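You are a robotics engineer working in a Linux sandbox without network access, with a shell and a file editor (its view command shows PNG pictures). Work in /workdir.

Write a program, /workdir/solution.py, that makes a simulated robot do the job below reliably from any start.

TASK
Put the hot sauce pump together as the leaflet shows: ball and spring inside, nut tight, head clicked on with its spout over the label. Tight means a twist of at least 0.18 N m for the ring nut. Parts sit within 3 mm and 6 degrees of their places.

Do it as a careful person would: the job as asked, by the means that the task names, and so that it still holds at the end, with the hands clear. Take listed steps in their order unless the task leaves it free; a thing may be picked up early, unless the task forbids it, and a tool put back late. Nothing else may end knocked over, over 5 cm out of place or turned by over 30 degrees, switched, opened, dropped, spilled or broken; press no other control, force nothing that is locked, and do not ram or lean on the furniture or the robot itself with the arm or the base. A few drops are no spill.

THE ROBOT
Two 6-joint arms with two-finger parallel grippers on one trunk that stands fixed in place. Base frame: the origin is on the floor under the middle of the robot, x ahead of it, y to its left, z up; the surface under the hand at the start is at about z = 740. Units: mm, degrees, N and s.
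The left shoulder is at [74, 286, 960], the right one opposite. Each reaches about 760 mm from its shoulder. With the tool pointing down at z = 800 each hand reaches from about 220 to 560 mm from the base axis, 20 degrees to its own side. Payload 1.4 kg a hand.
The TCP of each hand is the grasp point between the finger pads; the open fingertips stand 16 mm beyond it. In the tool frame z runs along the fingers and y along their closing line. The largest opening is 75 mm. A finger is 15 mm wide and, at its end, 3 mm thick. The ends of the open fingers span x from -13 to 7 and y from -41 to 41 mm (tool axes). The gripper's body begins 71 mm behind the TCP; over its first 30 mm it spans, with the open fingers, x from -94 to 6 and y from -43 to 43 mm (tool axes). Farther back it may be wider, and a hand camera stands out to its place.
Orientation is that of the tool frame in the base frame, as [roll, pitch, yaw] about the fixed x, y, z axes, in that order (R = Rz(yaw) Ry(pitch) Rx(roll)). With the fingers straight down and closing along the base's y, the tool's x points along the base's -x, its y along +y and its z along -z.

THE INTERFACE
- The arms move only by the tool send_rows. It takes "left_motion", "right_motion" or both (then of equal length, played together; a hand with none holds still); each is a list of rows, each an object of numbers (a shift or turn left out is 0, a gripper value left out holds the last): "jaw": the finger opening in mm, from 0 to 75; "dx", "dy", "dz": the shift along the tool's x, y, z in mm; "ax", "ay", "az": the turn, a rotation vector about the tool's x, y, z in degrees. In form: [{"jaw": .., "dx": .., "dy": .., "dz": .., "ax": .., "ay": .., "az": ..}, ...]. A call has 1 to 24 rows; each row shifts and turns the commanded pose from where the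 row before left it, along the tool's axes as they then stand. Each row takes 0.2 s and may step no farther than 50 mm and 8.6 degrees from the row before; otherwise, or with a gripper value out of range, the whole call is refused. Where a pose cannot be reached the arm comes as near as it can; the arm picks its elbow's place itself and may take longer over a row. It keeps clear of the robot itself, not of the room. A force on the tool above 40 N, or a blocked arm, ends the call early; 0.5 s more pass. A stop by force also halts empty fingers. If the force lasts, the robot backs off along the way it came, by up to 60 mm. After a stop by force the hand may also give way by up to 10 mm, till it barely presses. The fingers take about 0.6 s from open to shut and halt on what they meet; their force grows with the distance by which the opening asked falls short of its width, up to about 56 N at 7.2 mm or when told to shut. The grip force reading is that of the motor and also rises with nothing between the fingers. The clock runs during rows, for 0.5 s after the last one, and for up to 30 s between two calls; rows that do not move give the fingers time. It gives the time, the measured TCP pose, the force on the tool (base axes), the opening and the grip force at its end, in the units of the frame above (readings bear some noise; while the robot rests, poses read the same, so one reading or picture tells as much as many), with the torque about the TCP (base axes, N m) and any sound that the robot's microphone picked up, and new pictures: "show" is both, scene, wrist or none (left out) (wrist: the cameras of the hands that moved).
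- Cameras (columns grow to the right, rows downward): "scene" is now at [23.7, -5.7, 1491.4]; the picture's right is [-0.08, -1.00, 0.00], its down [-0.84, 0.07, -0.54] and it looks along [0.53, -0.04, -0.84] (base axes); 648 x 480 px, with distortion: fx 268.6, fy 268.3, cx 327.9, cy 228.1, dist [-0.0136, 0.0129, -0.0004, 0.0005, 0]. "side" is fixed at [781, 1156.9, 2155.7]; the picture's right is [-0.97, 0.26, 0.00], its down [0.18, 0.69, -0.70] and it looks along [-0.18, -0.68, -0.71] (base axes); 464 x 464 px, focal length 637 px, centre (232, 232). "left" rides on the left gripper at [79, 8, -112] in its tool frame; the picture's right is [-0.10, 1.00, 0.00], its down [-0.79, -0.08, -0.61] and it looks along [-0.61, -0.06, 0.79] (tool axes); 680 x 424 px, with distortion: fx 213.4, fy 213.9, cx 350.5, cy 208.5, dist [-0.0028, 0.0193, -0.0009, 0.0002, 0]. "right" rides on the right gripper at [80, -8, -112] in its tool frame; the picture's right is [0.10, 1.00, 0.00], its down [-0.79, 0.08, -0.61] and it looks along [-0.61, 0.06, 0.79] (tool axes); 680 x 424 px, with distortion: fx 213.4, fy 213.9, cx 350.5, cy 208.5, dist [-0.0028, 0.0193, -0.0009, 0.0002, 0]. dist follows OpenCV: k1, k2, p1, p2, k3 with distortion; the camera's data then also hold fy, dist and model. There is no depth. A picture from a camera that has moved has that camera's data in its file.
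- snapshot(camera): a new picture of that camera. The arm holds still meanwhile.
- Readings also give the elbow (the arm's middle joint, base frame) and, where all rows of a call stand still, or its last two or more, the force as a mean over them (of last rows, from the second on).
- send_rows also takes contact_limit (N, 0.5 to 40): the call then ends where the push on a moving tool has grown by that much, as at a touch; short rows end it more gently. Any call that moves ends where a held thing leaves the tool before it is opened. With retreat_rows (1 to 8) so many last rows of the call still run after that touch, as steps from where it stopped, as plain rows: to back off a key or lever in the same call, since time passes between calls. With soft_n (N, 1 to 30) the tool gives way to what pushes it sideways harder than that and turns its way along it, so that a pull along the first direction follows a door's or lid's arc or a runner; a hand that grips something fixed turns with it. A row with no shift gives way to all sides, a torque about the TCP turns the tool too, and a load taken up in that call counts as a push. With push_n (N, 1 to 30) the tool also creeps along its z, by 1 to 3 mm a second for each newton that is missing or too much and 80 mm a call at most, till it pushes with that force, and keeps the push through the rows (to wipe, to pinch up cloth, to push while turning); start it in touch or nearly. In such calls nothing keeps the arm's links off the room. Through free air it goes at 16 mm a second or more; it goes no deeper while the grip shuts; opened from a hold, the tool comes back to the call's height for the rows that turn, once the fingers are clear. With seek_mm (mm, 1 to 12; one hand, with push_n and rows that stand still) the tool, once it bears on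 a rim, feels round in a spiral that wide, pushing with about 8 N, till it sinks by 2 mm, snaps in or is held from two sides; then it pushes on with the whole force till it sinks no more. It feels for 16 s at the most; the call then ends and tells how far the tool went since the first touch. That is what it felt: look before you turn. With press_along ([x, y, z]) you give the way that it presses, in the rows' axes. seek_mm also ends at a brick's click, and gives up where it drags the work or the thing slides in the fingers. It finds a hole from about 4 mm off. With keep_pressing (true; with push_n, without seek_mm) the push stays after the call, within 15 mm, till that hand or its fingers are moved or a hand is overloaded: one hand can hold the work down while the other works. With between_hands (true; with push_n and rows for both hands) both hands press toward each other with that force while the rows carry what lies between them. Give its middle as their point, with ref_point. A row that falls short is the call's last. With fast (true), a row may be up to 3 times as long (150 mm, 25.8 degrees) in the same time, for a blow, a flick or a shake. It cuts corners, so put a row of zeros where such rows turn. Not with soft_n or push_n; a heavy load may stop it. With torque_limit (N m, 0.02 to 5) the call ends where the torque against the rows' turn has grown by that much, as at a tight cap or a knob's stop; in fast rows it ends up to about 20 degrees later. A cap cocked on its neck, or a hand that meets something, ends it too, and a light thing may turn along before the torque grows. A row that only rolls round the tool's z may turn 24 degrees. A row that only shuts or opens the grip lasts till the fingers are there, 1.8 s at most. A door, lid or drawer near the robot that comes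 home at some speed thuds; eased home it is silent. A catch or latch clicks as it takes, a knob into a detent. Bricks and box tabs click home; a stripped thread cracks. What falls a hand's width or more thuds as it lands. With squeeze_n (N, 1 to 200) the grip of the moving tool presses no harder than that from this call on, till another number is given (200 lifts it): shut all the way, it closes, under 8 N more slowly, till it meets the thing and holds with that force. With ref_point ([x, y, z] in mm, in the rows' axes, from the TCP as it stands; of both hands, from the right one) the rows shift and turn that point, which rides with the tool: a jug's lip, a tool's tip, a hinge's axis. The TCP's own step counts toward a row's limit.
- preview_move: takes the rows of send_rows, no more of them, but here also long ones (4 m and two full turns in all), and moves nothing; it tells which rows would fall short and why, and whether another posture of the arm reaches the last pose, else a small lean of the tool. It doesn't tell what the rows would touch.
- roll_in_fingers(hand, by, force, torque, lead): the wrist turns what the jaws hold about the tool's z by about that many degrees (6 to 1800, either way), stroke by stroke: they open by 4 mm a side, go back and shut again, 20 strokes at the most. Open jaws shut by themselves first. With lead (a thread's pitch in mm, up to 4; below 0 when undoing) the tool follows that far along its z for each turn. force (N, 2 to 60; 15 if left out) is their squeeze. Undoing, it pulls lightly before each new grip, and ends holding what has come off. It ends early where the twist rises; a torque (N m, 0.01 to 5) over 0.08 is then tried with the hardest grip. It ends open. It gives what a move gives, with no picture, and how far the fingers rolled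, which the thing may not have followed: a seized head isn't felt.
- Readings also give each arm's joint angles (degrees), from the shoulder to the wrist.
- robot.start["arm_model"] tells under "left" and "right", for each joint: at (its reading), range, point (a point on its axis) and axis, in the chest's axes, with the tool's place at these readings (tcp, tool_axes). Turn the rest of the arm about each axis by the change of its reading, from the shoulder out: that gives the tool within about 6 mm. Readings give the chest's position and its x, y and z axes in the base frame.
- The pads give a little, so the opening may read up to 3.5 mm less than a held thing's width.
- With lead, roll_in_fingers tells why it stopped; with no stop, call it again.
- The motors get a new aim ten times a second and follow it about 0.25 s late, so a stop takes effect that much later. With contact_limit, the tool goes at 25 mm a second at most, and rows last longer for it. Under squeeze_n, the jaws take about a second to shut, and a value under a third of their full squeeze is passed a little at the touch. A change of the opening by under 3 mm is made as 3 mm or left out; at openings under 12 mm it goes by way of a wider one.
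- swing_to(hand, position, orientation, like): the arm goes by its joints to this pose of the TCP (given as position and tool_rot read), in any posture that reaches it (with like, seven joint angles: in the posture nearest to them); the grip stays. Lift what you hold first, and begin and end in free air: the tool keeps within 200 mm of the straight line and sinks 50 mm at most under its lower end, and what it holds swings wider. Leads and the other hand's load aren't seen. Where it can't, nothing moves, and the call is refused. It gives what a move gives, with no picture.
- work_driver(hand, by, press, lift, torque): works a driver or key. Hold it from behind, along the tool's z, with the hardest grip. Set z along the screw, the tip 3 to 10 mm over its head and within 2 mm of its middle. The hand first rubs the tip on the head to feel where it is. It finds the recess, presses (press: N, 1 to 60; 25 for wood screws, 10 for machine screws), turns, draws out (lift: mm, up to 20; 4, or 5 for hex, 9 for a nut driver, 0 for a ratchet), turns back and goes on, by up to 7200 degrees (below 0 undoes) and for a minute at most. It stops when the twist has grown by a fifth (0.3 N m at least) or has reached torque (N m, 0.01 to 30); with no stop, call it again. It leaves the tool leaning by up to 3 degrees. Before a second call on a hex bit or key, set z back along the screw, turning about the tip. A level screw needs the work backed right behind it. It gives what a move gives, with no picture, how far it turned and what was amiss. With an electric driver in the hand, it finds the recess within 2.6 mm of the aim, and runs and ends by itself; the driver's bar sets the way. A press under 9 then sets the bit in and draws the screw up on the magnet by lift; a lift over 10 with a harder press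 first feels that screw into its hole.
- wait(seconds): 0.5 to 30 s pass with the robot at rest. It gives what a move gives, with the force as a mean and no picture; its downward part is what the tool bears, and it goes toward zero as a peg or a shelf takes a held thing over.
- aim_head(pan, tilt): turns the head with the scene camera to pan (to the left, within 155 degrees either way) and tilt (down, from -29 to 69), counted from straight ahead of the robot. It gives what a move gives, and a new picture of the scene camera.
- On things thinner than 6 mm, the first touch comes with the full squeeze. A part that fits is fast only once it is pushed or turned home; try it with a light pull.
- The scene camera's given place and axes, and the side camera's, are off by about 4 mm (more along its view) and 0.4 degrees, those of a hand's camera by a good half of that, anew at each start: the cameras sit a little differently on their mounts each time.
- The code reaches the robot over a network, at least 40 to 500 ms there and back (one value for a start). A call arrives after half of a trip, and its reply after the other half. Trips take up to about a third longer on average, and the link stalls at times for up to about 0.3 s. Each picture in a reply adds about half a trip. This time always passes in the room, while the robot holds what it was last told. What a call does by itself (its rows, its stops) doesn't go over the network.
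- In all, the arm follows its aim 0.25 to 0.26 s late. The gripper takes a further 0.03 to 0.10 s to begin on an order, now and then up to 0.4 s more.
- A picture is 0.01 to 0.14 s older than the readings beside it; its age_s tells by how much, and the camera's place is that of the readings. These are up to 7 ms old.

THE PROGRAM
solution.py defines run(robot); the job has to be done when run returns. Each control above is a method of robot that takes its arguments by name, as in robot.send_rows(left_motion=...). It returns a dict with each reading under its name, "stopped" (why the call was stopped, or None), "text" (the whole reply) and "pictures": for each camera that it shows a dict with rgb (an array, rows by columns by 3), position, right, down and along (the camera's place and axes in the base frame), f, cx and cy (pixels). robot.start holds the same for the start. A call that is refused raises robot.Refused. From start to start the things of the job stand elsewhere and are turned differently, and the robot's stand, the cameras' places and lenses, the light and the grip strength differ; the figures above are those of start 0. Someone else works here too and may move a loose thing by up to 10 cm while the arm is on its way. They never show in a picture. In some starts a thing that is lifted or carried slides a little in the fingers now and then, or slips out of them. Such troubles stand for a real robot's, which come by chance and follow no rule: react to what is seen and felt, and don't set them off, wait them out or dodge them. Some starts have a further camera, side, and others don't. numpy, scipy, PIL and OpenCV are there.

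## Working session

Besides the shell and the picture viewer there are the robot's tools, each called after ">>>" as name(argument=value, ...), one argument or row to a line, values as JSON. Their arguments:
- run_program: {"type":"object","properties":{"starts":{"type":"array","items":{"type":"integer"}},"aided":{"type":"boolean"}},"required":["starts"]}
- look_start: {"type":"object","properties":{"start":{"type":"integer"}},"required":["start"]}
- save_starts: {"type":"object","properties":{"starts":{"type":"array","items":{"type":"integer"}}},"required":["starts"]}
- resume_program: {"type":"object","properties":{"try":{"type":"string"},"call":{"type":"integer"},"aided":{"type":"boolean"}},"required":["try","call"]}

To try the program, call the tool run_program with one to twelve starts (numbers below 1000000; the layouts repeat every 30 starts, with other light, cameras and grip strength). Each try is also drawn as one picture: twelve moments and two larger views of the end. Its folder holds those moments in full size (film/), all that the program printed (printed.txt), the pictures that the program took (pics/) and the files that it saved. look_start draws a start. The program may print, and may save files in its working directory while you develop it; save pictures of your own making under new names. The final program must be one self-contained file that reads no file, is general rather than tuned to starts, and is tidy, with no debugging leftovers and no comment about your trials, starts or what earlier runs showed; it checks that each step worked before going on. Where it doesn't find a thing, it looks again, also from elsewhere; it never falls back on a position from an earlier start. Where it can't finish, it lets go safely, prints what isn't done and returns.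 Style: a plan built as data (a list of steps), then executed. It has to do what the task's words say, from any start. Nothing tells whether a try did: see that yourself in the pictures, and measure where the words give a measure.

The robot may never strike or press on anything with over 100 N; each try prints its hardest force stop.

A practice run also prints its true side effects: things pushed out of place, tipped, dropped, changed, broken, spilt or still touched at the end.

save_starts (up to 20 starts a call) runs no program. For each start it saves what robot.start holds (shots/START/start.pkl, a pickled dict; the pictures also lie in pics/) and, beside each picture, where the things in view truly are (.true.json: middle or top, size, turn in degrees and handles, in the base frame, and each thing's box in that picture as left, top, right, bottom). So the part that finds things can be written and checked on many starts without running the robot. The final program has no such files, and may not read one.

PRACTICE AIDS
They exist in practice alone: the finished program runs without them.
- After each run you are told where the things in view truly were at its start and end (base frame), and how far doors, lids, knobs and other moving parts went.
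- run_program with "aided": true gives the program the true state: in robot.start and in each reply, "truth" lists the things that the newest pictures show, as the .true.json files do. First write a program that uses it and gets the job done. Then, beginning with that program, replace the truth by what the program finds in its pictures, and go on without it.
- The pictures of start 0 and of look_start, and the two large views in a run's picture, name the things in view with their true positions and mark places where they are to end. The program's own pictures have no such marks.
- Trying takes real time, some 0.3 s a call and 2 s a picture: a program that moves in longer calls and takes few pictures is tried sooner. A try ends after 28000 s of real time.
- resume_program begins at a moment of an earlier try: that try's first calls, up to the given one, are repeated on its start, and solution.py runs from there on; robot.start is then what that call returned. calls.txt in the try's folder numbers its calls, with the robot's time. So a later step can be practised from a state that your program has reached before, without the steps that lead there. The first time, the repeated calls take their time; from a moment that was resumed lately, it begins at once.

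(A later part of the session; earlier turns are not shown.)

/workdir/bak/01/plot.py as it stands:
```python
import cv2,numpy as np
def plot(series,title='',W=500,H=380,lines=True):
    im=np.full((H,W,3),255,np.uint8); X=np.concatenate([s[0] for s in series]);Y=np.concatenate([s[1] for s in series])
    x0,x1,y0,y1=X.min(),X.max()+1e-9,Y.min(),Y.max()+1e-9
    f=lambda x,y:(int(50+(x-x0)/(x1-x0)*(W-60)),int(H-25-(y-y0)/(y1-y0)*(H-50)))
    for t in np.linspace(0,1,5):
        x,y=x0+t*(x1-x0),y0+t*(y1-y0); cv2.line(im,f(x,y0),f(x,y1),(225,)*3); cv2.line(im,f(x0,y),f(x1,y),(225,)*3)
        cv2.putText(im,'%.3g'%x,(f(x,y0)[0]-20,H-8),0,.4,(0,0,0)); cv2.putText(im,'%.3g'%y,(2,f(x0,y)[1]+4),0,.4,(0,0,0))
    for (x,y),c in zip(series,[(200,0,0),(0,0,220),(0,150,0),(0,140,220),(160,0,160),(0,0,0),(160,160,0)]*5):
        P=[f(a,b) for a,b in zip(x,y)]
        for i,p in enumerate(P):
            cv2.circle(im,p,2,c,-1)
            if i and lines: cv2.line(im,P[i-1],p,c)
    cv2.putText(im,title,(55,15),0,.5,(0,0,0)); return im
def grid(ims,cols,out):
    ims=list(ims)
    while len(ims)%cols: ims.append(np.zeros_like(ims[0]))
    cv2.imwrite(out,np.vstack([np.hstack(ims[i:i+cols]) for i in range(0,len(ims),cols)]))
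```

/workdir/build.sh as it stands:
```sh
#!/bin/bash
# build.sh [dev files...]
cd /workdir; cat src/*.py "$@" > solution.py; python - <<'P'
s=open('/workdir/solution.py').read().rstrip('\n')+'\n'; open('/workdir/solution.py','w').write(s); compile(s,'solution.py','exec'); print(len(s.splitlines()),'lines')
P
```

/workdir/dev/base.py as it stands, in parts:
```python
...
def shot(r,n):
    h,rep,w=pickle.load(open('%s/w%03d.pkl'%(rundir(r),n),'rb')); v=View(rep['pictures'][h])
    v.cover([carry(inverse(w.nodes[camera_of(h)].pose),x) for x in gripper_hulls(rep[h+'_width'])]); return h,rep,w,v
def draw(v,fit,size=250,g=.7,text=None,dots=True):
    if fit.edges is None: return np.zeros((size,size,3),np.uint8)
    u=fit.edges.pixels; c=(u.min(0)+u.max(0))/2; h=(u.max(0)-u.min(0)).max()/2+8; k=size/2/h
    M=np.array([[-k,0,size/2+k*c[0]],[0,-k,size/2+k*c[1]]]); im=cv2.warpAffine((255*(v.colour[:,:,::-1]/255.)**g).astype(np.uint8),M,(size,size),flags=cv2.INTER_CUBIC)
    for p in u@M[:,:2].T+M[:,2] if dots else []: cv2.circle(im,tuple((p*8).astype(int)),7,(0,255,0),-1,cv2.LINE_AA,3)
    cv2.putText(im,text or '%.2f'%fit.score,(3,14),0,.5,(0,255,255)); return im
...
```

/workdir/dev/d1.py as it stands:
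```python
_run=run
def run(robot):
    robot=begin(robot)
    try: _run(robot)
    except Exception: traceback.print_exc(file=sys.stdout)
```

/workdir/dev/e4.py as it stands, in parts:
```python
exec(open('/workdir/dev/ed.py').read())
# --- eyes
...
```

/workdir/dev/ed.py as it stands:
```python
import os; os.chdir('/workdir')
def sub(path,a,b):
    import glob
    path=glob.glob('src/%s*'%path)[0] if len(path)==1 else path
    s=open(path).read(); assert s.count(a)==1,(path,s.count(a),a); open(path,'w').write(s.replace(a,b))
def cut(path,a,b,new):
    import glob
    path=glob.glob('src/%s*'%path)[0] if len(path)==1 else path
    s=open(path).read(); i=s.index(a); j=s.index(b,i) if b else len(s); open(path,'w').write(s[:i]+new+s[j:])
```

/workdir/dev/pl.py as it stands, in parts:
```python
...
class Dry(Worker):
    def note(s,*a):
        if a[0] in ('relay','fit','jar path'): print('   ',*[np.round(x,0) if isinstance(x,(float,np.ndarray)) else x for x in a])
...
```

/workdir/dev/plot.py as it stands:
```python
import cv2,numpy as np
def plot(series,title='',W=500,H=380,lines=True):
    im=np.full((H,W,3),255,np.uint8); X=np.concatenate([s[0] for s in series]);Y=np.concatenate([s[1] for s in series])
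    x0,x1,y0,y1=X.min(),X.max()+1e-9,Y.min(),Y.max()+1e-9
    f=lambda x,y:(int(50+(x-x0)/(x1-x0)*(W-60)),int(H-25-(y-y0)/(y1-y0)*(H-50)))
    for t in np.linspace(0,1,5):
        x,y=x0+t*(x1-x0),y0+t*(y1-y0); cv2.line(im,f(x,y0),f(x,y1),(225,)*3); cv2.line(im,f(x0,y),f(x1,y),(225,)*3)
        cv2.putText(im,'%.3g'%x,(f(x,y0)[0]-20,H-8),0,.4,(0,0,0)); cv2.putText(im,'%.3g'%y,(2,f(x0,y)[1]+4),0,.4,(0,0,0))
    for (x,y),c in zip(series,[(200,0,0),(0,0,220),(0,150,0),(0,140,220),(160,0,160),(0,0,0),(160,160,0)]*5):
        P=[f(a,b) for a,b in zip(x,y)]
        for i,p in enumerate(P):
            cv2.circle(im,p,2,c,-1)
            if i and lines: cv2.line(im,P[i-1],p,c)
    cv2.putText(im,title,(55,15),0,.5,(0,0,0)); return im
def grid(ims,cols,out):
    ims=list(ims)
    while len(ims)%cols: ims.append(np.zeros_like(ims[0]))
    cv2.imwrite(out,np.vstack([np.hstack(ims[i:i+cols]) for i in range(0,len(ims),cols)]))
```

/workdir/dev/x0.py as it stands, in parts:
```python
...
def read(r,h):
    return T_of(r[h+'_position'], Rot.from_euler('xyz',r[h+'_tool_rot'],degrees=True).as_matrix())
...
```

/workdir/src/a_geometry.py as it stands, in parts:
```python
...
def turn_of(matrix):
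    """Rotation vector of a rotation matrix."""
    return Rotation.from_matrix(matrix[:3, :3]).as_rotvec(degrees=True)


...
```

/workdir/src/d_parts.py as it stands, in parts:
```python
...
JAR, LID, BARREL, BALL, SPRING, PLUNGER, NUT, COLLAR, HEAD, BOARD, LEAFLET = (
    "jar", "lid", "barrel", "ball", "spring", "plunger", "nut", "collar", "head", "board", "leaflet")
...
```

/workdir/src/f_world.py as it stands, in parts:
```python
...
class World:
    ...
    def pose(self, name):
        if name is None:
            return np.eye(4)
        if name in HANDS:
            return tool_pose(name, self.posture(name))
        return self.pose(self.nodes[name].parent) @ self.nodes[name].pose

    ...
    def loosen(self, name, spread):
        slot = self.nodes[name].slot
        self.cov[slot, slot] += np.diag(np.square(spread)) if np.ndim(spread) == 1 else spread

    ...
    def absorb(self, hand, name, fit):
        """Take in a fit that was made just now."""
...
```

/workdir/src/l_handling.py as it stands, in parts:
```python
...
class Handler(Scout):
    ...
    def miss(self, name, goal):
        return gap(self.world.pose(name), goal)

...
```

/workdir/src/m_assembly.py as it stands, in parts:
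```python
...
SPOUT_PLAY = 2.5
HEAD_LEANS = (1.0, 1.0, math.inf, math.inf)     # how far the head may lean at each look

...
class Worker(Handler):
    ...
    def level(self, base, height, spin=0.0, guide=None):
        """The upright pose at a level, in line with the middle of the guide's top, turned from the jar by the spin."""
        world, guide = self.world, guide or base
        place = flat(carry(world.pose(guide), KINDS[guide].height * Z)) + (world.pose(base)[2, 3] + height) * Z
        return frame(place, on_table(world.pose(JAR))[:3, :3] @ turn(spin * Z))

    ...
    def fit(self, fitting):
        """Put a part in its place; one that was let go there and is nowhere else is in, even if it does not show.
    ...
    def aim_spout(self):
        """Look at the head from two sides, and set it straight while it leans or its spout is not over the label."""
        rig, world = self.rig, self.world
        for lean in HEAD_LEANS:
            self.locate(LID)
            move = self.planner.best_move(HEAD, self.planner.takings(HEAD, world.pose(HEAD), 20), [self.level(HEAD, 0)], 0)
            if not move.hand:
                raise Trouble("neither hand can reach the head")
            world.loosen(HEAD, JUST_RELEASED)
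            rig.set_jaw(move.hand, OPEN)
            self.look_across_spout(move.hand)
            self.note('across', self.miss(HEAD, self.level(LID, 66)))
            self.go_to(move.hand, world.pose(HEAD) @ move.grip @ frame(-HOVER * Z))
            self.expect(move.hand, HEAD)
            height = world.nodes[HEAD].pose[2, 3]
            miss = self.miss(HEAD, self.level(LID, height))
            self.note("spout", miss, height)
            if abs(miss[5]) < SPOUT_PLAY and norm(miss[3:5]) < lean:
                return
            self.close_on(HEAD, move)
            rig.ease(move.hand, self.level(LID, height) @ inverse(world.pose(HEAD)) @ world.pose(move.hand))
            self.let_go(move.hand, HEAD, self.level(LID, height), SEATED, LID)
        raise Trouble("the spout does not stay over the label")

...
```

```bash
cd /workdir && cat > dev/hs.py <<'E'
exec(open('/workdir/dev/base.py').read())
ims=[]
r=sys.argv[1]
for n in map(int,sys.argv[2:]):
    h,rep,w,v=shot(r,n)
    for loose in (0,4):
        W=copy.deepcopy(w); W.loosen(HEAD,np.array([0,0,0,loose,loose,0.]))
        f=W.fit(v,h,LID); W.absorb(h,LID,f)
        f=W.fit(v,h,HEAD); W.absorb(h,HEAD,f)
        p=W.pose(HEAD); print(n,loose,'tip up %.2f roll %.2f'%(-np.degrees(p[2,1]),np.degrees(p[2,0])),'z',p[2,3].round(1),'score %.2f'%f.score,'sd',np.sqrt(np.diag(W.cov)[W.nodes[HEAD].slot]), 'lid',turn_of(W.pose(LID))[:2])
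    ims.append(draw(v,f,600))
cv2.imwrite('/workdir/v/a.png',np.hstack(ims))
E
python dev/hs.py 045:133 1 8 15
```

```text
1 0 tip up 1.67 roll -0.50 z 912.6 score 0.89 sd [1.21 0.43 1.1  0.34 0.67 0.44] lid [0.57 0.52]
1 4 tip up 1.75 roll -0.57 z 912.6 score 0.89 sd [1.21 0.43 1.1  0.35 0.73 0.44] lid [0.57 0.52]
8 0 tip up 0.93 roll -0.40 z 912.5 score 0.89 sd [1.17 0.42 1.06 0.34 0.67 0.43] lid [0.58 0.53]
8 4 tip up 0.98 roll -0.44 z 912.5 score 0.89 sd [1.17 0.42 1.06 0.35 0.74 0.43] lid [0.58 0.53]
15 0 tip up 0.34 roll 0.05 z 912.2 score 0.88 sd [1.18 0.42 1.07 0.34 0.69 0.43] lid [0.59 0.54]
15 4 tip up 0.36 roll 0.11 z 912.2 score 0.88 sd [1.18 0.42 1.07 0.35 0.77 0.44] lid [0.59 0.54]
```

View /workdir/v/a.png

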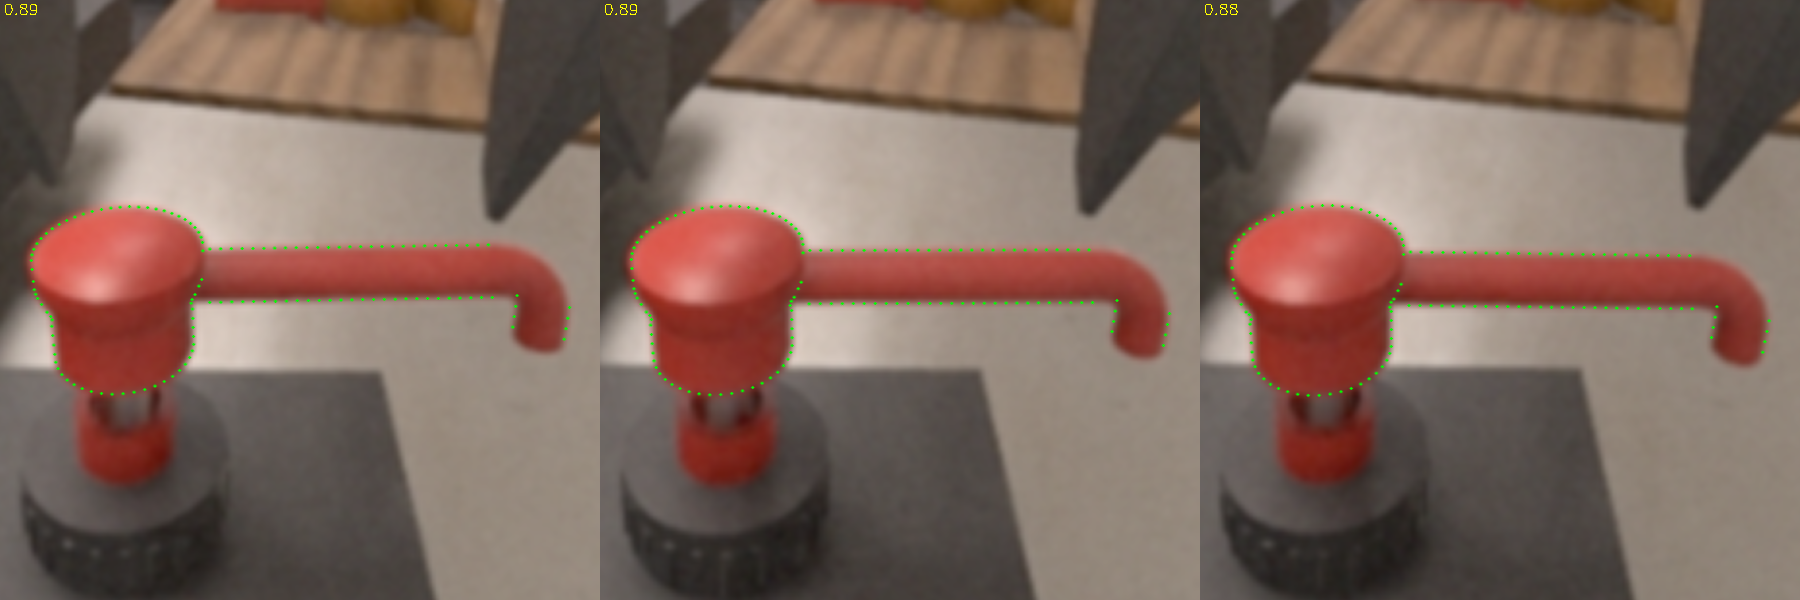

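```bash
cd /workdir && python - <<'E'
exec(open('/workdir/dev/ed.py').read())
sub('m',"HEAD_LEANS = (1.0, 1.0, math.inf, math.inf)","HEAD_LEANS = (1.8, 2.3, math.inf, math.inf)")
sub('m',"            self.note('across', self.miss(HEAD, self.level(LID, 66)))\n","")
E
./build.sh dev/hook.py dev/hook2.py dev/d1.py; df -h /workdir | tail -1
```

```text
2777 lines
/dev/vda        252G   23G   59G  28% /
```

>>> run_program(
  starts=[150,151,152,157,160,179],
  aided=true,
)

```text
start 150: the program ran to its end; ended at 1342 s after 423 calls; force stops 0; side effects: none; picture: runs/046_start150/film.png
truly, at the start (base frame, mm): steel sauce jar middle [456.0, -98.0, 796.0], turned -112.0 degrees; pump lid middle [542.0, 109.0, 755.0], turned -93.0 degrees; pump barrel middle [659.0, -187.0, 792.0], turned -21.0 degrees; pump spring middle [558.0, -310.0, 774.0], turned -128.0 degrees; pump plunger middle [664.0, -69.0, 780.0], turned -120.0 degrees; portion collar middle [360.0, 44.0, 747.0], turned -41.0 degrees; ring nut middle [320.0, -330.0, 750.0], turned 137.0 degrees; spout head middle [432.0, 227.0, 754.0], turned -85.0 degrees; drying board middle [536.0, -291.0, 762.0], turned -99.0 degrees
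truly, at the end (base frame, mm): steel sauce jar middle [334.0, -49.0, 796.0], turned -119.0 degrees; pump lid middle [333.0, -49.0, 860.0], turned -119.0 degrees; pump plunger middle [333.0, -48.0, 885.0], turned -101.0 degrees; portion collar middle [333.0, -49.0, 889.0], turned -23.0 degrees; ring nut middle [333.0, -49.0, 871.0], turned -163.0 degrees; spout head middle [296.0, -28.0, 926.0], turned -119.0 degrees; drying board middle [536.0, -291.0, 762.0], turned -99.0 degrees

start 151: the program ran to its end; ended at 1365 s after 407 calls; force stops 0; side effects: none; picture: runs/046_start151/film.png
truly, at the start (base frame, mm): steel sauce jar middle [563.0, 146.0, 796.0], turned 80.0 degrees; pump lid middle [330.0, 176.0, 755.0], turned 68.0 degrees; pump barrel middle [550.0, -292.0, 792.0], turned -46.0 degrees; valve ball middle [554.0, 13.0, 747.0], turned 7.0 degrees; pump spring middle [341.0, -180.0, 760.0], turned 57.0 degrees; pump plunger middle [435.0, -34.0, 780.0], turned -130.0 degrees; portion collar middle [446.0, 368.0, 747.0], turned 43.0 degrees; ring nut middle [336.0, 7.0, 750.0], turned 133.0 degrees; spout head middle [575.0, 381.0, 754.0], turned -68.0 degrees; drying board middle [470.0, -180.0, 762.0], turned -90.0 degrees
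truly, at the end (base frame, mm): steel sauce jar middle [317.0, 52.0, 796.0], turned 78.0 degrees; pump lid middle [317.0, 52.0, 860.0], turned 78.0 degrees; portion collar middle [318.0, 52.0, 889.0], turned -11.0 degrees; ring nut middle [317.0, 52.0, 871.0], turned 135.0 degrees; spout head middle [359.0, 43.0, 927.0], turned 78.0 degrees

start 152: the program ran to its end; ended at 1314 s after 420 calls; force stops 0; side effects: none; picture: runs/046_start152/film.png
truly, at the start (base frame, mm): steel sauce jar middle [568.0, 6.0, 796.0], turned 32.0 degrees; pump lid middle [374.0, -48.0, 755.0], turned -86.0 degrees; pump barrel middle [259.0, -193.0, 792.0], turned 95.0 degrees; valve ball middle [349.0, -268.0, 761.0], turned -26.0 degrees; pump spring middle [416.0, -194.0, 774.0], turned -132.0 degrees; pump plunger middle [353.0, -395.0, 780.0], turned 76.0 degrees; portion collar middle [386.0, 54.0, 747.0], turned -96.0 degrees; ring nut middle [533.0, -423.0, 750.0], turned -32.0 degrees; spout head middle [556.0, 259.0, 754.0], turned -15.0 degrees; drying board middle [345.0, -229.0, 762.0], turned -100.0 degrees
truly, at the end (base frame, mm): steel sauce jar middle [392.0, 206.0, 796.0], turned 32.0 degrees; pump lid middle [392.0, 206.0, 860.0], turned 31.0 degrees; pump barrel middle [391.0, 206.0, 826.0], turned 151.0 degrees; pump spring middle [393.0, 206.0, 825.0], turned -56.0 degrees; pump plunger middle [391.0, 206.0, 885.0], turned -175.0 degrees; portion collar middle [391.0, 205.0, 889.0], turned -60.0 degrees; ring nut middle [392.0, 206.0, 871.0], turned 76.0 degrees; spout head middle [413.0, 169.0, 926.0], turned 31.0 degrees; drying board middle [345.0, -229.0, 762.0], turned -100.0 degrees

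start 157: the program ran to its end; ended at 1857 s after 549 calls; force stops 1, the hardest at 40 N; side effects: none; picture: runs/046_start157/film.png
truly, at the start (base frame, mm): steel sauce jar middle [633.0, -53.0, 796.0], turned -175.0 degrees; pump lid middle [704.0, 198.0, 755.0], turned 98.0 degrees; pump barrel middle [406.0, -117.0, 792.0], turned -60.0 degrees; valve ball middle [433.0, -51.0, 747.0], turned -170.0 degrees; pump spring middle [520.0, -505.0, 760.0], turned -70.0 degrees; pump plunger middle [448.0, -349.0, 780.0], turned -141.0 degrees; portion collar middle [453.0, 198.0, 747.0], turned -36.0 degrees; ring nut middle [652.0, -505.0, 750.0], turned 9.0 degrees; spout head middle [544.0, 154.0, 754.0], turned 17.0 degrees; drying board middle [488.0, -212.0, 762.0], turned -92.0 degrees
truly, at the end (base frame, mm): steel sauce jar middle [313.0, -16.0, 796.0], turned -177.0 degrees; pump lid middle [336.0, 188.0, 755.0], turned 45.0 degrees; pump barrel middle [362.0, 301.0, 792.0], turned 44.0 degrees; valve ball middle [291.0, -153.0, 747.0], turned -134.0 degrees; pump spring middle [520.0, -505.0, 760.0], turned -70.0 degrees; pump plunger middle [448.0, -349.0, 780.0], turned -141.0 degrees; portion collar middle [453.0, 198.0, 747.0], turned -36.0 degrees; ring nut middle [652.0, -505.0, 750.0], turned 9.0 degrees; spout head middle [544.0, 154.0, 754.0], turned 17.0 degrees; drying board middle [488.0, -212.0, 762.0], turned -92.0 degrees

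start 160: the program ran to its end; ended at 1302 s after 429 calls; force stops 0; side effects: none; picture: runs/046_start160/film.png
truly, at the start (base frame, mm): steel sauce jar middle [554.0, -85.0, 796.0], turned -168.0 degrees; pump lid middle [431.0, 203.0, 755.0], turned -14.0 degrees; pump barrel middle [406.0, -483.0, 792.0], turned -72.0 degrees; valve ball middle [568.0, -345.0, 747.0], turned 65.0 degrees; pump spring middle [339.0, -31.0, 760.0], turned -33.0 degrees; pump plunger middle [399.0, -147.0, 751.0], turned 130.0 degrees; portion collar middle [416.0, -28.0, 747.0], turned 170.0 degrees; ring nut middle [246.0, -229.0, 750.0], turned -72.0 degrees; spout head middle [604.0, 109.0, 754.0], turned 70.0 degrees; drying board middle [467.0, -291.0, 762.0], turned -87.0 degrees
truly, at the end (base frame, mm): steel sauce jar middle [305.0, -64.0, 796.0], turned -170.0 degrees; pump lid middle [305.0, -65.0, 860.0], turned -170.0 degrees; pump barrel middle [305.0, -65.0, 826.0], turned -1.0 degrees; pump spring middle [305.0, -66.0, 825.0], turned -35.0 degrees; pump plunger middle [304.0, -65.0, 885.0], turned -169.0 degrees; portion collar middle [305.0, -64.0, 889.0], turned 156.0 degrees; ring nut middle [305.0, -65.0, 871.0], turned -81.0 degrees; spout head middle [297.0, -23.0, 926.0], turned -170.0 degrees; drying board middle [467.0, -291.0, 762.0], turned -87.0 degrees

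start 179: the program ran to its end; ended at 1689 s after 496 calls; force stops 0; side effects: none; picture: runs/046_start179/film.png
truly, at the start (base frame, mm): steel sauce jar middle [719.0, -1.0, 796.0], turned 6.0 degrees; pump lid middle [617.0, 185.0, 755.0], turned 2.0 degrees; pump barrel middle [480.0, 173.0, 792.0], turned 28.0 degrees; pump spring middle [439.0, -138.0, 760.0], turned 149.0 degrees; pump plunger middle [446.0, -226.0, 780.0], turned -24.0 degrees; portion collar middle [507.0, 229.0, 747.0], turned -32.0 degrees; ring nut middle [609.0, -277.0, 750.0], turned 68.0 degrees; spout head middle [371.0, 200.0, 754.0], turned -134.0 degrees; drying board middle [570.0, -130.0, 762.0], turned -90.0 degrees
truly, at the end (base frame, mm): steel sauce jar middle [318.0, 55.0, 796.0], turned 7.0 degrees; pump lid middle [318.0, 55.0, 860.0], turned 6.0 degrees; portion collar middle [318.0, 55.0, 889.0], turned -74.0 degrees; ring nut middle [318.0, 55.0, 871.0], turned 109.0 degrees; spout head middle [322.0, 13.0, 926.0], turned 7.0 degrees
```

```bash
cd /workdir; for s in 150 151 152 160 179; do echo "#### $s"; grep -E "TROUBLE|EXC|s\] spout" runs/046_start$s/out.txt | cut -c1-170 | uniq -c | head -30; tail -13 runs/046_start$s/out.txt | grep -E "head"; done; grep -vE "^    pic|pick miss|shifted" runs/046_start157/out.txt | cut -c1-230 | head -150
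```

```text
#### 150
      1   !! TROUBLE the jar is not where it was @ give_lost < expect < close_on < drag_jar < fetch_jar
      1   [421 1336s] spout [ 0.7   0.07 -0.   -0.55  0.01 -0.08] 66.49511745384993
     | head [296, -28] z[910, 942] yaw-119.0 tilt1
#### 151
      1   [405 1359s] spout [-0.18 -0.1   0.   -0.73  0.11  0.63] 67.41125431905698
     | head [359, 43] z[912, 941] yaw78.0 tilt0
#### 152
      1   [418 1310s] spout [-0.22  0.18  0.   -0.1   0.1  -0.35] 66.48024763927529
     | head [413, 169] z[912, 941] yaw31.0 tilt0
#### 160
      1   [427 1296s] spout [ 0.15 -0.05 -0.   -0.94 -0.17  0.98] 66.82012118278632
     | head [297, -23] z[910, 942] yaw-170.0 tilt1
#### 179
      1   [475 1637s] spout [ 1.37  0.61 -0.01  1.17 -1.96 -0.62] 66.78843211057811
      1   [494 1683s] spout [ 1.87  0.85 -0.01  0.83 -1.11 -0.02] 66.10377085627
     | head [322, 13] z[909, 942] yaw7.0 tilt3
===== find the parts
  [22 46s] found lid [(705 188 739 m0.55 s0.60), (676 186 740 m0.37 s0.25), (691 195 740 m0.38 s0.15)]
  [22 46s] best lid (705 188 739 m0.55 s0.60)
  [22 46s] found board [(475 -221 739 m0.76 s0.60), (472 -222 739 m0.77 s0.48), (475 -237 740 m0.58 s0.25), (463 -241 739 m0.57 s0.20)]
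  [26 63s] found board [(470 -220 739 m0.83 s0.68), (469 -219 739 m0.84 s0.55), (475 -237 740 m0.60 s0.26), (486 -211 740 m0.60 s0.15)]
  [26 63s] best board (470 -220 739 m0.83 s0.68)
  [26 63s] found jar [(627 -60 739 m0.37 s0.63)]
  [26 63s] best jar (627 -60 739 m0.37 s0.63)
  [26 63s] label vote -0.6150822013641415
  [26 63s] found nut [(632 -518 739 m0.74 s0.80), (623 -513 760 m0.74 s0.69 I), (629 -519 765 m0.59 s0.45 L), (630 -511 765 m0.62 s0.40 L), (614 -499 765 m0.60 s0.35 L), (622 -521 765 m0.62 s0.31 L)]
  [30 85s] found nut [(633 -518 740 m0.80 s0.77), (627 -516 760 m0.80 s0.59 I), (638 -516 765 m0.62 s0.34 L), (633 -520 765 m0.61 s0.29 L), (619 -529 765 m0.66 s0.26 L), (619 -508 765 m0.64 s0.22 L)]
  [30 85s] best nut (633 -518 740 m0.80 s0.77)
  [30 85s] found head [(528 188 740 m0.55 s0.73), (530 189 769 m0.48 s0.43 I), (528 186 740 m0.38 s0.40), (532 186 769 m0.34 s0.24 I)]
  [30 85s] best head (528 188 740 m0.55 s0.73)
  [30 85s] found collar [(450 192 739 m0.71 s0.63), (440 195 752 m0.68 s0.41 L), (454 192 752 m0.68 s0.41 L), (444 201 752 m0.67 s0.39 L), (448 187 751 m0.67 s0.38 L)]
  [30 85s] best collar (450 192 739 m0.71 s0.63)
  [30 85s] found barrel [(397 -123 740 m0.53 s0.75), (430 -357 740 m0.68 s0.19), (438 -453 754 m0.45 s0.19 L), (505 -522 740 m0.64 s0.13), (404 -309 754 m0.39 s0.17 L), (424 -57 740 m0.55 s0.12), (535 -552 754 m0.45 s0.14 L), (452
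  [30 85s] best barrel (397 -123 740 m0.53 s0.75)
  [30 85s] found plunger [(431 -355 740 m0.58 s0.75), (484 -496 753 m0.56 s0.28 L), (428 -374 753 m0.46 s0.26 L), (518 -538 753 m0.55 s0.23 L), (421 -340 753 m0.50 s0.23 L), (493 -510 740 m0.50 s0.23), (424 -57 740 m0.59 s0.13)]
  [30 85s] best plunger (431 -355 740 m0.58 s0.75)
  [30 85s] found spring [(499 -516 739 m0.66 s0.72), (515 -530 751 m0.81 s0.45 L), (489 -500 751 m0.81 s0.45 L), (480 -517 751 m0.69 s0.42 L), (519 -523 751 m0.69 s0.42 L), (427 -57 740 m0.67 s0.27)]
  [30 85s] best spring (499 -516 739 m0.66 s0.72)
  [30 85s] found ball [(425 -56 739 m0.60 s0.66), (211 393 740 m0.47 s0.14)]
  [30 85s] best ball (425 -56 739 m0.60 s0.66)
  [30 85s] table [[208.0, -660.0], [860.0, 507.0]]
  TRUTH lid [704, 198] z[740, 770] yaw98.0 tilt0
     | board [488, -212] z[740, 784] yaw-92.0 tilt0
     | jar [633, -53] z[740, 853] yaw-175.0 tilt0
     | leaflet [871, -134] z[740, 1005] yaw-103.0 tilt0
     | nut [652, -505] z[740, 761] yaw9.0 tilt0
     | head [544, 154] z[740, 769] yaw17.0 tilt0
     | collar [453, 198] z[740, 754] yaw-36.0 tilt0
     | barrel [406, -117] z[740, 844] yaw-60.0 tilt0
     | plunger [448, -349] z[740, 821] yaw-141.0 tilt0
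     | spring [520, -505] z[740, 780] yaw-70.0 tilt0
     | ball [433, -51] z[740, 754] yaw-170.0 tilt0 cpu 47
  FOUND lid [703. 187.] | board [ 473. -221.] | jar [631. -59.] | leaflet [ 760. -120.] | nut [ 632. -521.] | head [530. 189.] | collar [451. 194.] | barrel [ 397. -121.] | plunger [ 431. -356.] | spring [ 498. -516.] | ball [425.
CKPT 0 call 30
===== bring the jar within reach
  [30 85s] jar path [[631.0518397383865, -59.0199807383664], [301.05183973838655, 60.9800192616336]] ['ball']
  [30 85s] relay ball right 16.879653299049238 [ 280. -150.] 0.0
  [38 138s] grip 12.7 16.5
   after pick ball [430, -54] z[765, 782] yaw-170.0 tilt10
  [44 158s] set down [ 1.44 -0.47  2.44 -0.31 -0.29 -0.32]
  [45 161s] set down [ 1.43 -0.48  2.36 -0.34 -0.29 -0.31]
   after set_down ball [291, -153] z[739, 755] yaw-134.0 tilt10
  [48 168s] jar path [[626.5655062107052, -60.80810745886093], [626.5655062107052, -15.808107458860931], [296.56550621070517, -15.808107458860931]] ['barrel']
  [48 168s] relay barrel right 13.287413856752488 [ 340. -210.] 0.0
  [56 189s] grip 38.0 36.5
   after pick barrel [405, -117] z[773, 877] yaw-59.0 tilt1
  [62 206s] set down [ 1.73  1.17  0.93  0.18 -0.25 -0.02]
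   after set_down barrel [353, -207] z[740, 844] yaw-69.0 tilt0
  [65 212s] jar path [[626.0422665394733, -61.33913929651675], [626.0422665394733, -16.33913929651675], [296.0422665394733, -16.33913929651675]] []
  [65 212s] drag left 12.69451184811883 [ -3.38 -73.5  105.5 ] 55.0 [626.04 -16.34]
  [77 245s] grip 3.9 53.0
  [78 247s] dragged [-2.39 12.92  0.04  1.13  1.47  0.51] [0. 0. 0.] [5.9, -11.4, 0.2]
  [79 250s] dragged [-1.02  9.35  0.03 -0.3   1.08  0.4 ] [-2.39 12.92  0.04] [4.7, -12.9, 0.0]
   after drag_jar jar [627, -22] z[740, 853] yaw-177.0 tilt0
  [85 267s] jar path [[621.8931333263251, -32.8896285853942], [306.89313332632514, -17.8896285853942]] []
  [85 267s] drag left 17.43264902831009 [ 53.5   -7.32 105.5 ] 55.0 [306.89 -17.89]
  [100 315s] grip 3.9 53.0
  [101 318s] dragged [-12.64  -0.54   1.83   0.56   2.89   0.17] [0. 0. 0.] [11.8, -2.4, -1.2]
  [102 321s] dragged [-11.46  -3.05   1.7    0.16   2.11  -0.62] [-12.64  -0.54   1.83] [10.5, -0.2, -0.5]
  [103 324s] dragged [ 2.6   0.12  1.81  0.5  -0.87  0.63] [-24.1   -3.59   3.52] [12.0, 0.0, -0.7]
  [104 327s] dragged [-0.75 -0.78  1.64  0.45 -0.51  0.16] [-21.5   -3.48   5.33] [11.3, 1.5, 0.3]
  [105 330s] dragged [ 3.52 -0.53  1.2   0.44 -0.98  0.84] [-22.25  -4.25   6.97] [10.4, 0.5, -0.1]
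  [106 333s] dragged [ 1.17 -0.99  0.16  0.39 -0.95  0.45] [-18.73  -4.78   8.17] [10.8, 0.3, -0.7]
  [107 336s] dragged [ 2.26 -1.07  0.42  0.34 -1.02  0.16] [-17.56  -5.77   8.33] [10.9, 0.2, 0.0]
   after drag_jar jar [313, -16] z[740, 853] yaw-177.0 tilt0
  [113 353s] jar path [[303.5580509209546, -16.483456792708647], [303.5580509209546, -16.483456792708647]] []
  TRUTH jar [313, -16] z[740, 853] yaw-177.0 tilt0 cpu 17
CKPT 1 call 113
===== put the lid on the jar
  [113 353s] relay lid left 44.06739593912526 [400. 330.] 44.0
  [124 385s] grip 40.5 52.5
   after pick lid [693, 199] z[755, 792] yaw97.0 tilt2
  [130 404s] set down [ 0.63  0.64  1.02 -0.1  -0.16 -0.08]
   after set_down lid [400, 332] z[740, 770] yaw120.0 tilt0
  [133 410s] fit lid left 16.934346392599267 0.0
   STOPPED send_rows stopped in row 1 (left hand): the force on the tool passed its limit at 40 N (the readings are from after the stop); the commanded pose is now the measured one
  [142 434s] grip 41.9 3.7
   after pick lid [398, 331] z[768, 800] yaw120.0 tilt1
  [147 451s] brought 138 [-1.68 -1.21  0.17  0.24 -0.22 -0.59]
  [148 456s] brought 118 [-0.7  -0.22 -1.96  0.37  0.11 -0.14]
  [149 460s] brought 106 [-0.53 -0.72  4.44 -0.21 -0.26 -0.24]
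  [152 466s] confirm lid True 0.35847209769868993 [-0.53 -0.72 -0.    0.    0.    0.  ]
  TRUTH lid [309, -16] z[845, 884] yaw2.0 tilt4 | jar [313, -16] z[740, 853] yaw-177.0 tilt0 cpu 7
CKPT 2 call 152
===== put the barrel into the lid
  [152 466s] fit barrel right 17.104866614341596 20.0
  [162 493s] grip 37.7 36.0
   after pick barrel [351, -208] z[773, 877] yaw-69.0 tilt0
  [170 516s] brought 55 [ 0.48 -0.77 -0.19 -0.09  0.06  0.07]
  [171 520s] brought 35 [-2.18 -2.   -4.27 -0.61  0.52 -0.08]
  [172 525s] brought 35 [ 0.19  0.84  1.1   0.25 -0.01 -0.11]
  [173 529s] brought 22 [-1.   -0.45 -0.86 -0.2   0.07  0.28]
  [174 533s] brought 9 [-0.65 -0.36 -0.71 -0.22  0.06  0.22]
  [175 537s] brought -3 [-0.96 -0.42 -0.94 -0.15 -0.01  0.33]
  [176 541s] brought -16 [ 0.29  1.29  3.17  0.29 -0.32  0.25]
  [177 546s] brought -35 [-0.62  0.63 -0.13  0.01 -0.09  0.28]
  [178 551s] brought -55 [-0.23  0.96  1.69  0.17 -0.24  0.21]
  [181 558s] confirm barrel True 0.7363181348969353 [ 2.82  2.16  9.18  2.68 -1.47  0.01]
  !! TROUBLE the barrel does not sit right @ confirm < fit < carry_out < carry_out < run
put the barrel into the lid: the barrel does not sit right
  recover; truth: lid [316, -14] z[845, 888] yaw1.0 tilt4 | jar [313, -16] z[740, 853] yaw-177.0 tilt0 | nut [652, -505] z[740, 761] yaw9.0 tilt0 | head [544, 154] z[740, 769] yaw17.0 tilt0 | collar [453, 198] z[740, 754] yaw-36.0
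  [185 565s] fit barrel left 17.113461066480767 20.0
  [195 593s] grip 40.7 36.0
   after pick barrel [314, -11] z[889, 995] yaw-32.0 tilt4
  !! TROUBLE the barrel has slid in the fingers @ inspect < insert < install < fit < carry_out
put the barrel into the lid: the barrel has slid in the fingers
  recover; truth: lid [270, 22] z[964, 1001] yaw14.0 tilt2 | jar [313, -16] z[740, 853] yaw-177.0 tilt0 | nut [652, -505] z[740, 761] yaw9.0 tilt0 | head [544, 154] z[740, 769] yaw17.0 tilt0 | collar [453, 198] z[740, 754] yaw-36.
  [214 641s] set down [-1.33  1.18 -1.91  0.22  0.2  -0.1 ]
   after set_down barrel [337, 188] z[740, 844] yaw23.0 tilt1
  [218 649s] fit barrel left 17.25623345138701 20.0
  [226 668s] grip 37.3 35.9
   after pick barrel [335, 189] z[773, 878] yaw23.0 tilt1
  [237 695s] brought 55 [ 0.85 -0.52 -0.38 -0.    0.12 -0.16]
  !! TROUBLE the lid is not where it was @ give_lost < insert < install < fit < carry_out
put the barrel into the lid: the lid is not where it was
  recover; truth: lid [336, 188] z[740, 770] yaw45.0 tilt0 | jar [313, -16] z[740, 853] yaw-177.0 tilt0 | nut [652, -505] z[740, 761] yaw9.0 tilt0 | head [544, 154] z[740, 769] yaw17.0 tilt0 | collar [453, 198] z[740, 754] yaw-36.
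  [245 717s] set down [-0.74  0.43  0.53  0.09  0.04  0.06]
   after set_down barrel [362, 301] z[740, 844] yaw44.0 tilt0
  [257 751s] found lid [(311 -22 844 m0.40 s0.30), (312 -22 844 m0.36 s0.26), (310 78 844 m0.31 s0.18), (313 72 844 m0.34 s0.15)]
  [268 785s] found lid [(311 -22 844 m0.34 s0.31), (309 -23 844 m0.35 s0.22), (313 90 844 m0.30 s0.17), (316 78 844 m0.35 s0.16)]
  [268 785s] best lid (312 -21 844 m0.34 s0.34)
  [286 848s] found lid [(310 -20 844 m0.33 s0.25), (319 -12 844 m0.23 s0.14), (316 81 844 m0.22 s0.14), (298 -642 844 m0.22 s0.04)]
  [295 881s] found lid [(310 -21 844 m0.33 s0.23), (313 90 844 m0.26 s0.17), (316 -9 844 m0.24 s0.14), (331 66 844 m0.22 s0.14)]
  [295 881s] best lid (315 -8 844 m0.33 s0.32)
  !! TROUBLE the lid is nowhere to be seen @ locate < fit < carry_out < carry_out < run
put the barrel into the lid: the lid is nowhere to be seen
  recover; truth: lid [336, 188] z[740, 770] yaw45.0 tilt0 | jar [313, -16] z[740, 853] yaw-177.0 tilt0 | nut [652, -505] z[740, 761] yaw9.0 tilt0 | head [544, 154] z[740, 769] yaw17.0 tilt0 | collar [453, 198] z[740, 754] yaw-36.
  [304 929s] found lid [(310 -22 844 m0.40 s0.25), (309 -20 844 m0.34 s0.24), (310 78 844 m0.31 s0.19), (313 72 844 m0.35 s0.14)]
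  [308 950s] found lid [(304 -27 844 m0.37 s0.32), (313 129 844 m0.28 s0.17), (316 81 844 m0.32 s0.13), (304 96 844 m0.28 s0.13)]
  [308 950s] best lid (309 -19 844 m0.37 s0.32)
  [326 1013s] found lid [(764 -427 845 m0.25 s0.31), (755 -412 845 m0.25 s0.23), (304 -24 844 m0.35 s0.16), (292 -648 844 m0.27 s0.03)]
  [335 1044s] found lid [(309 -17 844 m0.34 s0.30), (783 -428 845 m0.26 s0.33), (783 -412 845 m0.24 s0.27), (298 -642 844 m0.23 s0.03)]
  [335 1044s] best lid (797 -430 845 m0.26 s0.35)
  !! TROUBLE the lid is nowhere to be seen @ locate < fit < carry_out < carry_out < run
put the barrel into the lid: the lid is nowhere to be seen
  recover; truth: lid [336, 188] z[740, 770] yaw45.0 tilt0 | jar [313, -16] z[740, 853] yaw-177.0 tilt0 | nut [652, -505] z[740, 761] yaw9.0 tilt0 | head [544, 154] z[740, 769] yaw17.0 tilt0 | collar [453, 198] z[740, 754] yaw-36.
  [344 1083s] found lid [(310 -23 844 m0.43 s0.26), (316 -9 844 m0.32 s0.21), (307 81 844 m0.31 s0.20), (313 72 844 m0.35 s0.14)]
  [355 1117s] found lid [(304 -27 844 m0.42 s0.23), (307 144 844 m0.31 s0.16), (310 129 844 m0.31 s0.15), (301 90 844 m0.33 s0.15)]
  [355 1117s] best lid (311 -20 844 m0.42 s0.32)
  [373 1180s] found lid [(755 -425 845 m0.26 s0.30), (304 -27 844 m0.39 s0.24), (316 -15 844 m0.26 s0.10)]
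  [382 1211s] found lid [(304 -24 844 m0.37 s0.31), (783 -431 845 m0.27 s0.34)]
  [382 1211s] best lid (803 -432 845 m0.27 s0.36)
  !! TROUBLE the lid is nowhere to be seen @ locate < fit < carry_out < carry_out < run
put the barrel into the lid: the lid is nowhere to be seen
  recover; truth: lid [336, 188] z[740, 770] yaw45.0 tilt0 | jar [313, -16] z[740, 853] yaw-177.0 tilt0 | nut [652, -505] z[740, 761] yaw9.0 tilt0 | head [544, 154] z[740, 769] yaw17.0 tilt0 | collar [453, 198] z[740, 754] yaw-36.
  [391 1248s] found lid [(310 -21 844 m0.42 s0.34), (316 -12 844 m0.32 s0.22), (310 78 844 m0.31 s0.19), (313 72 844 m0.35 s0.15)]
```

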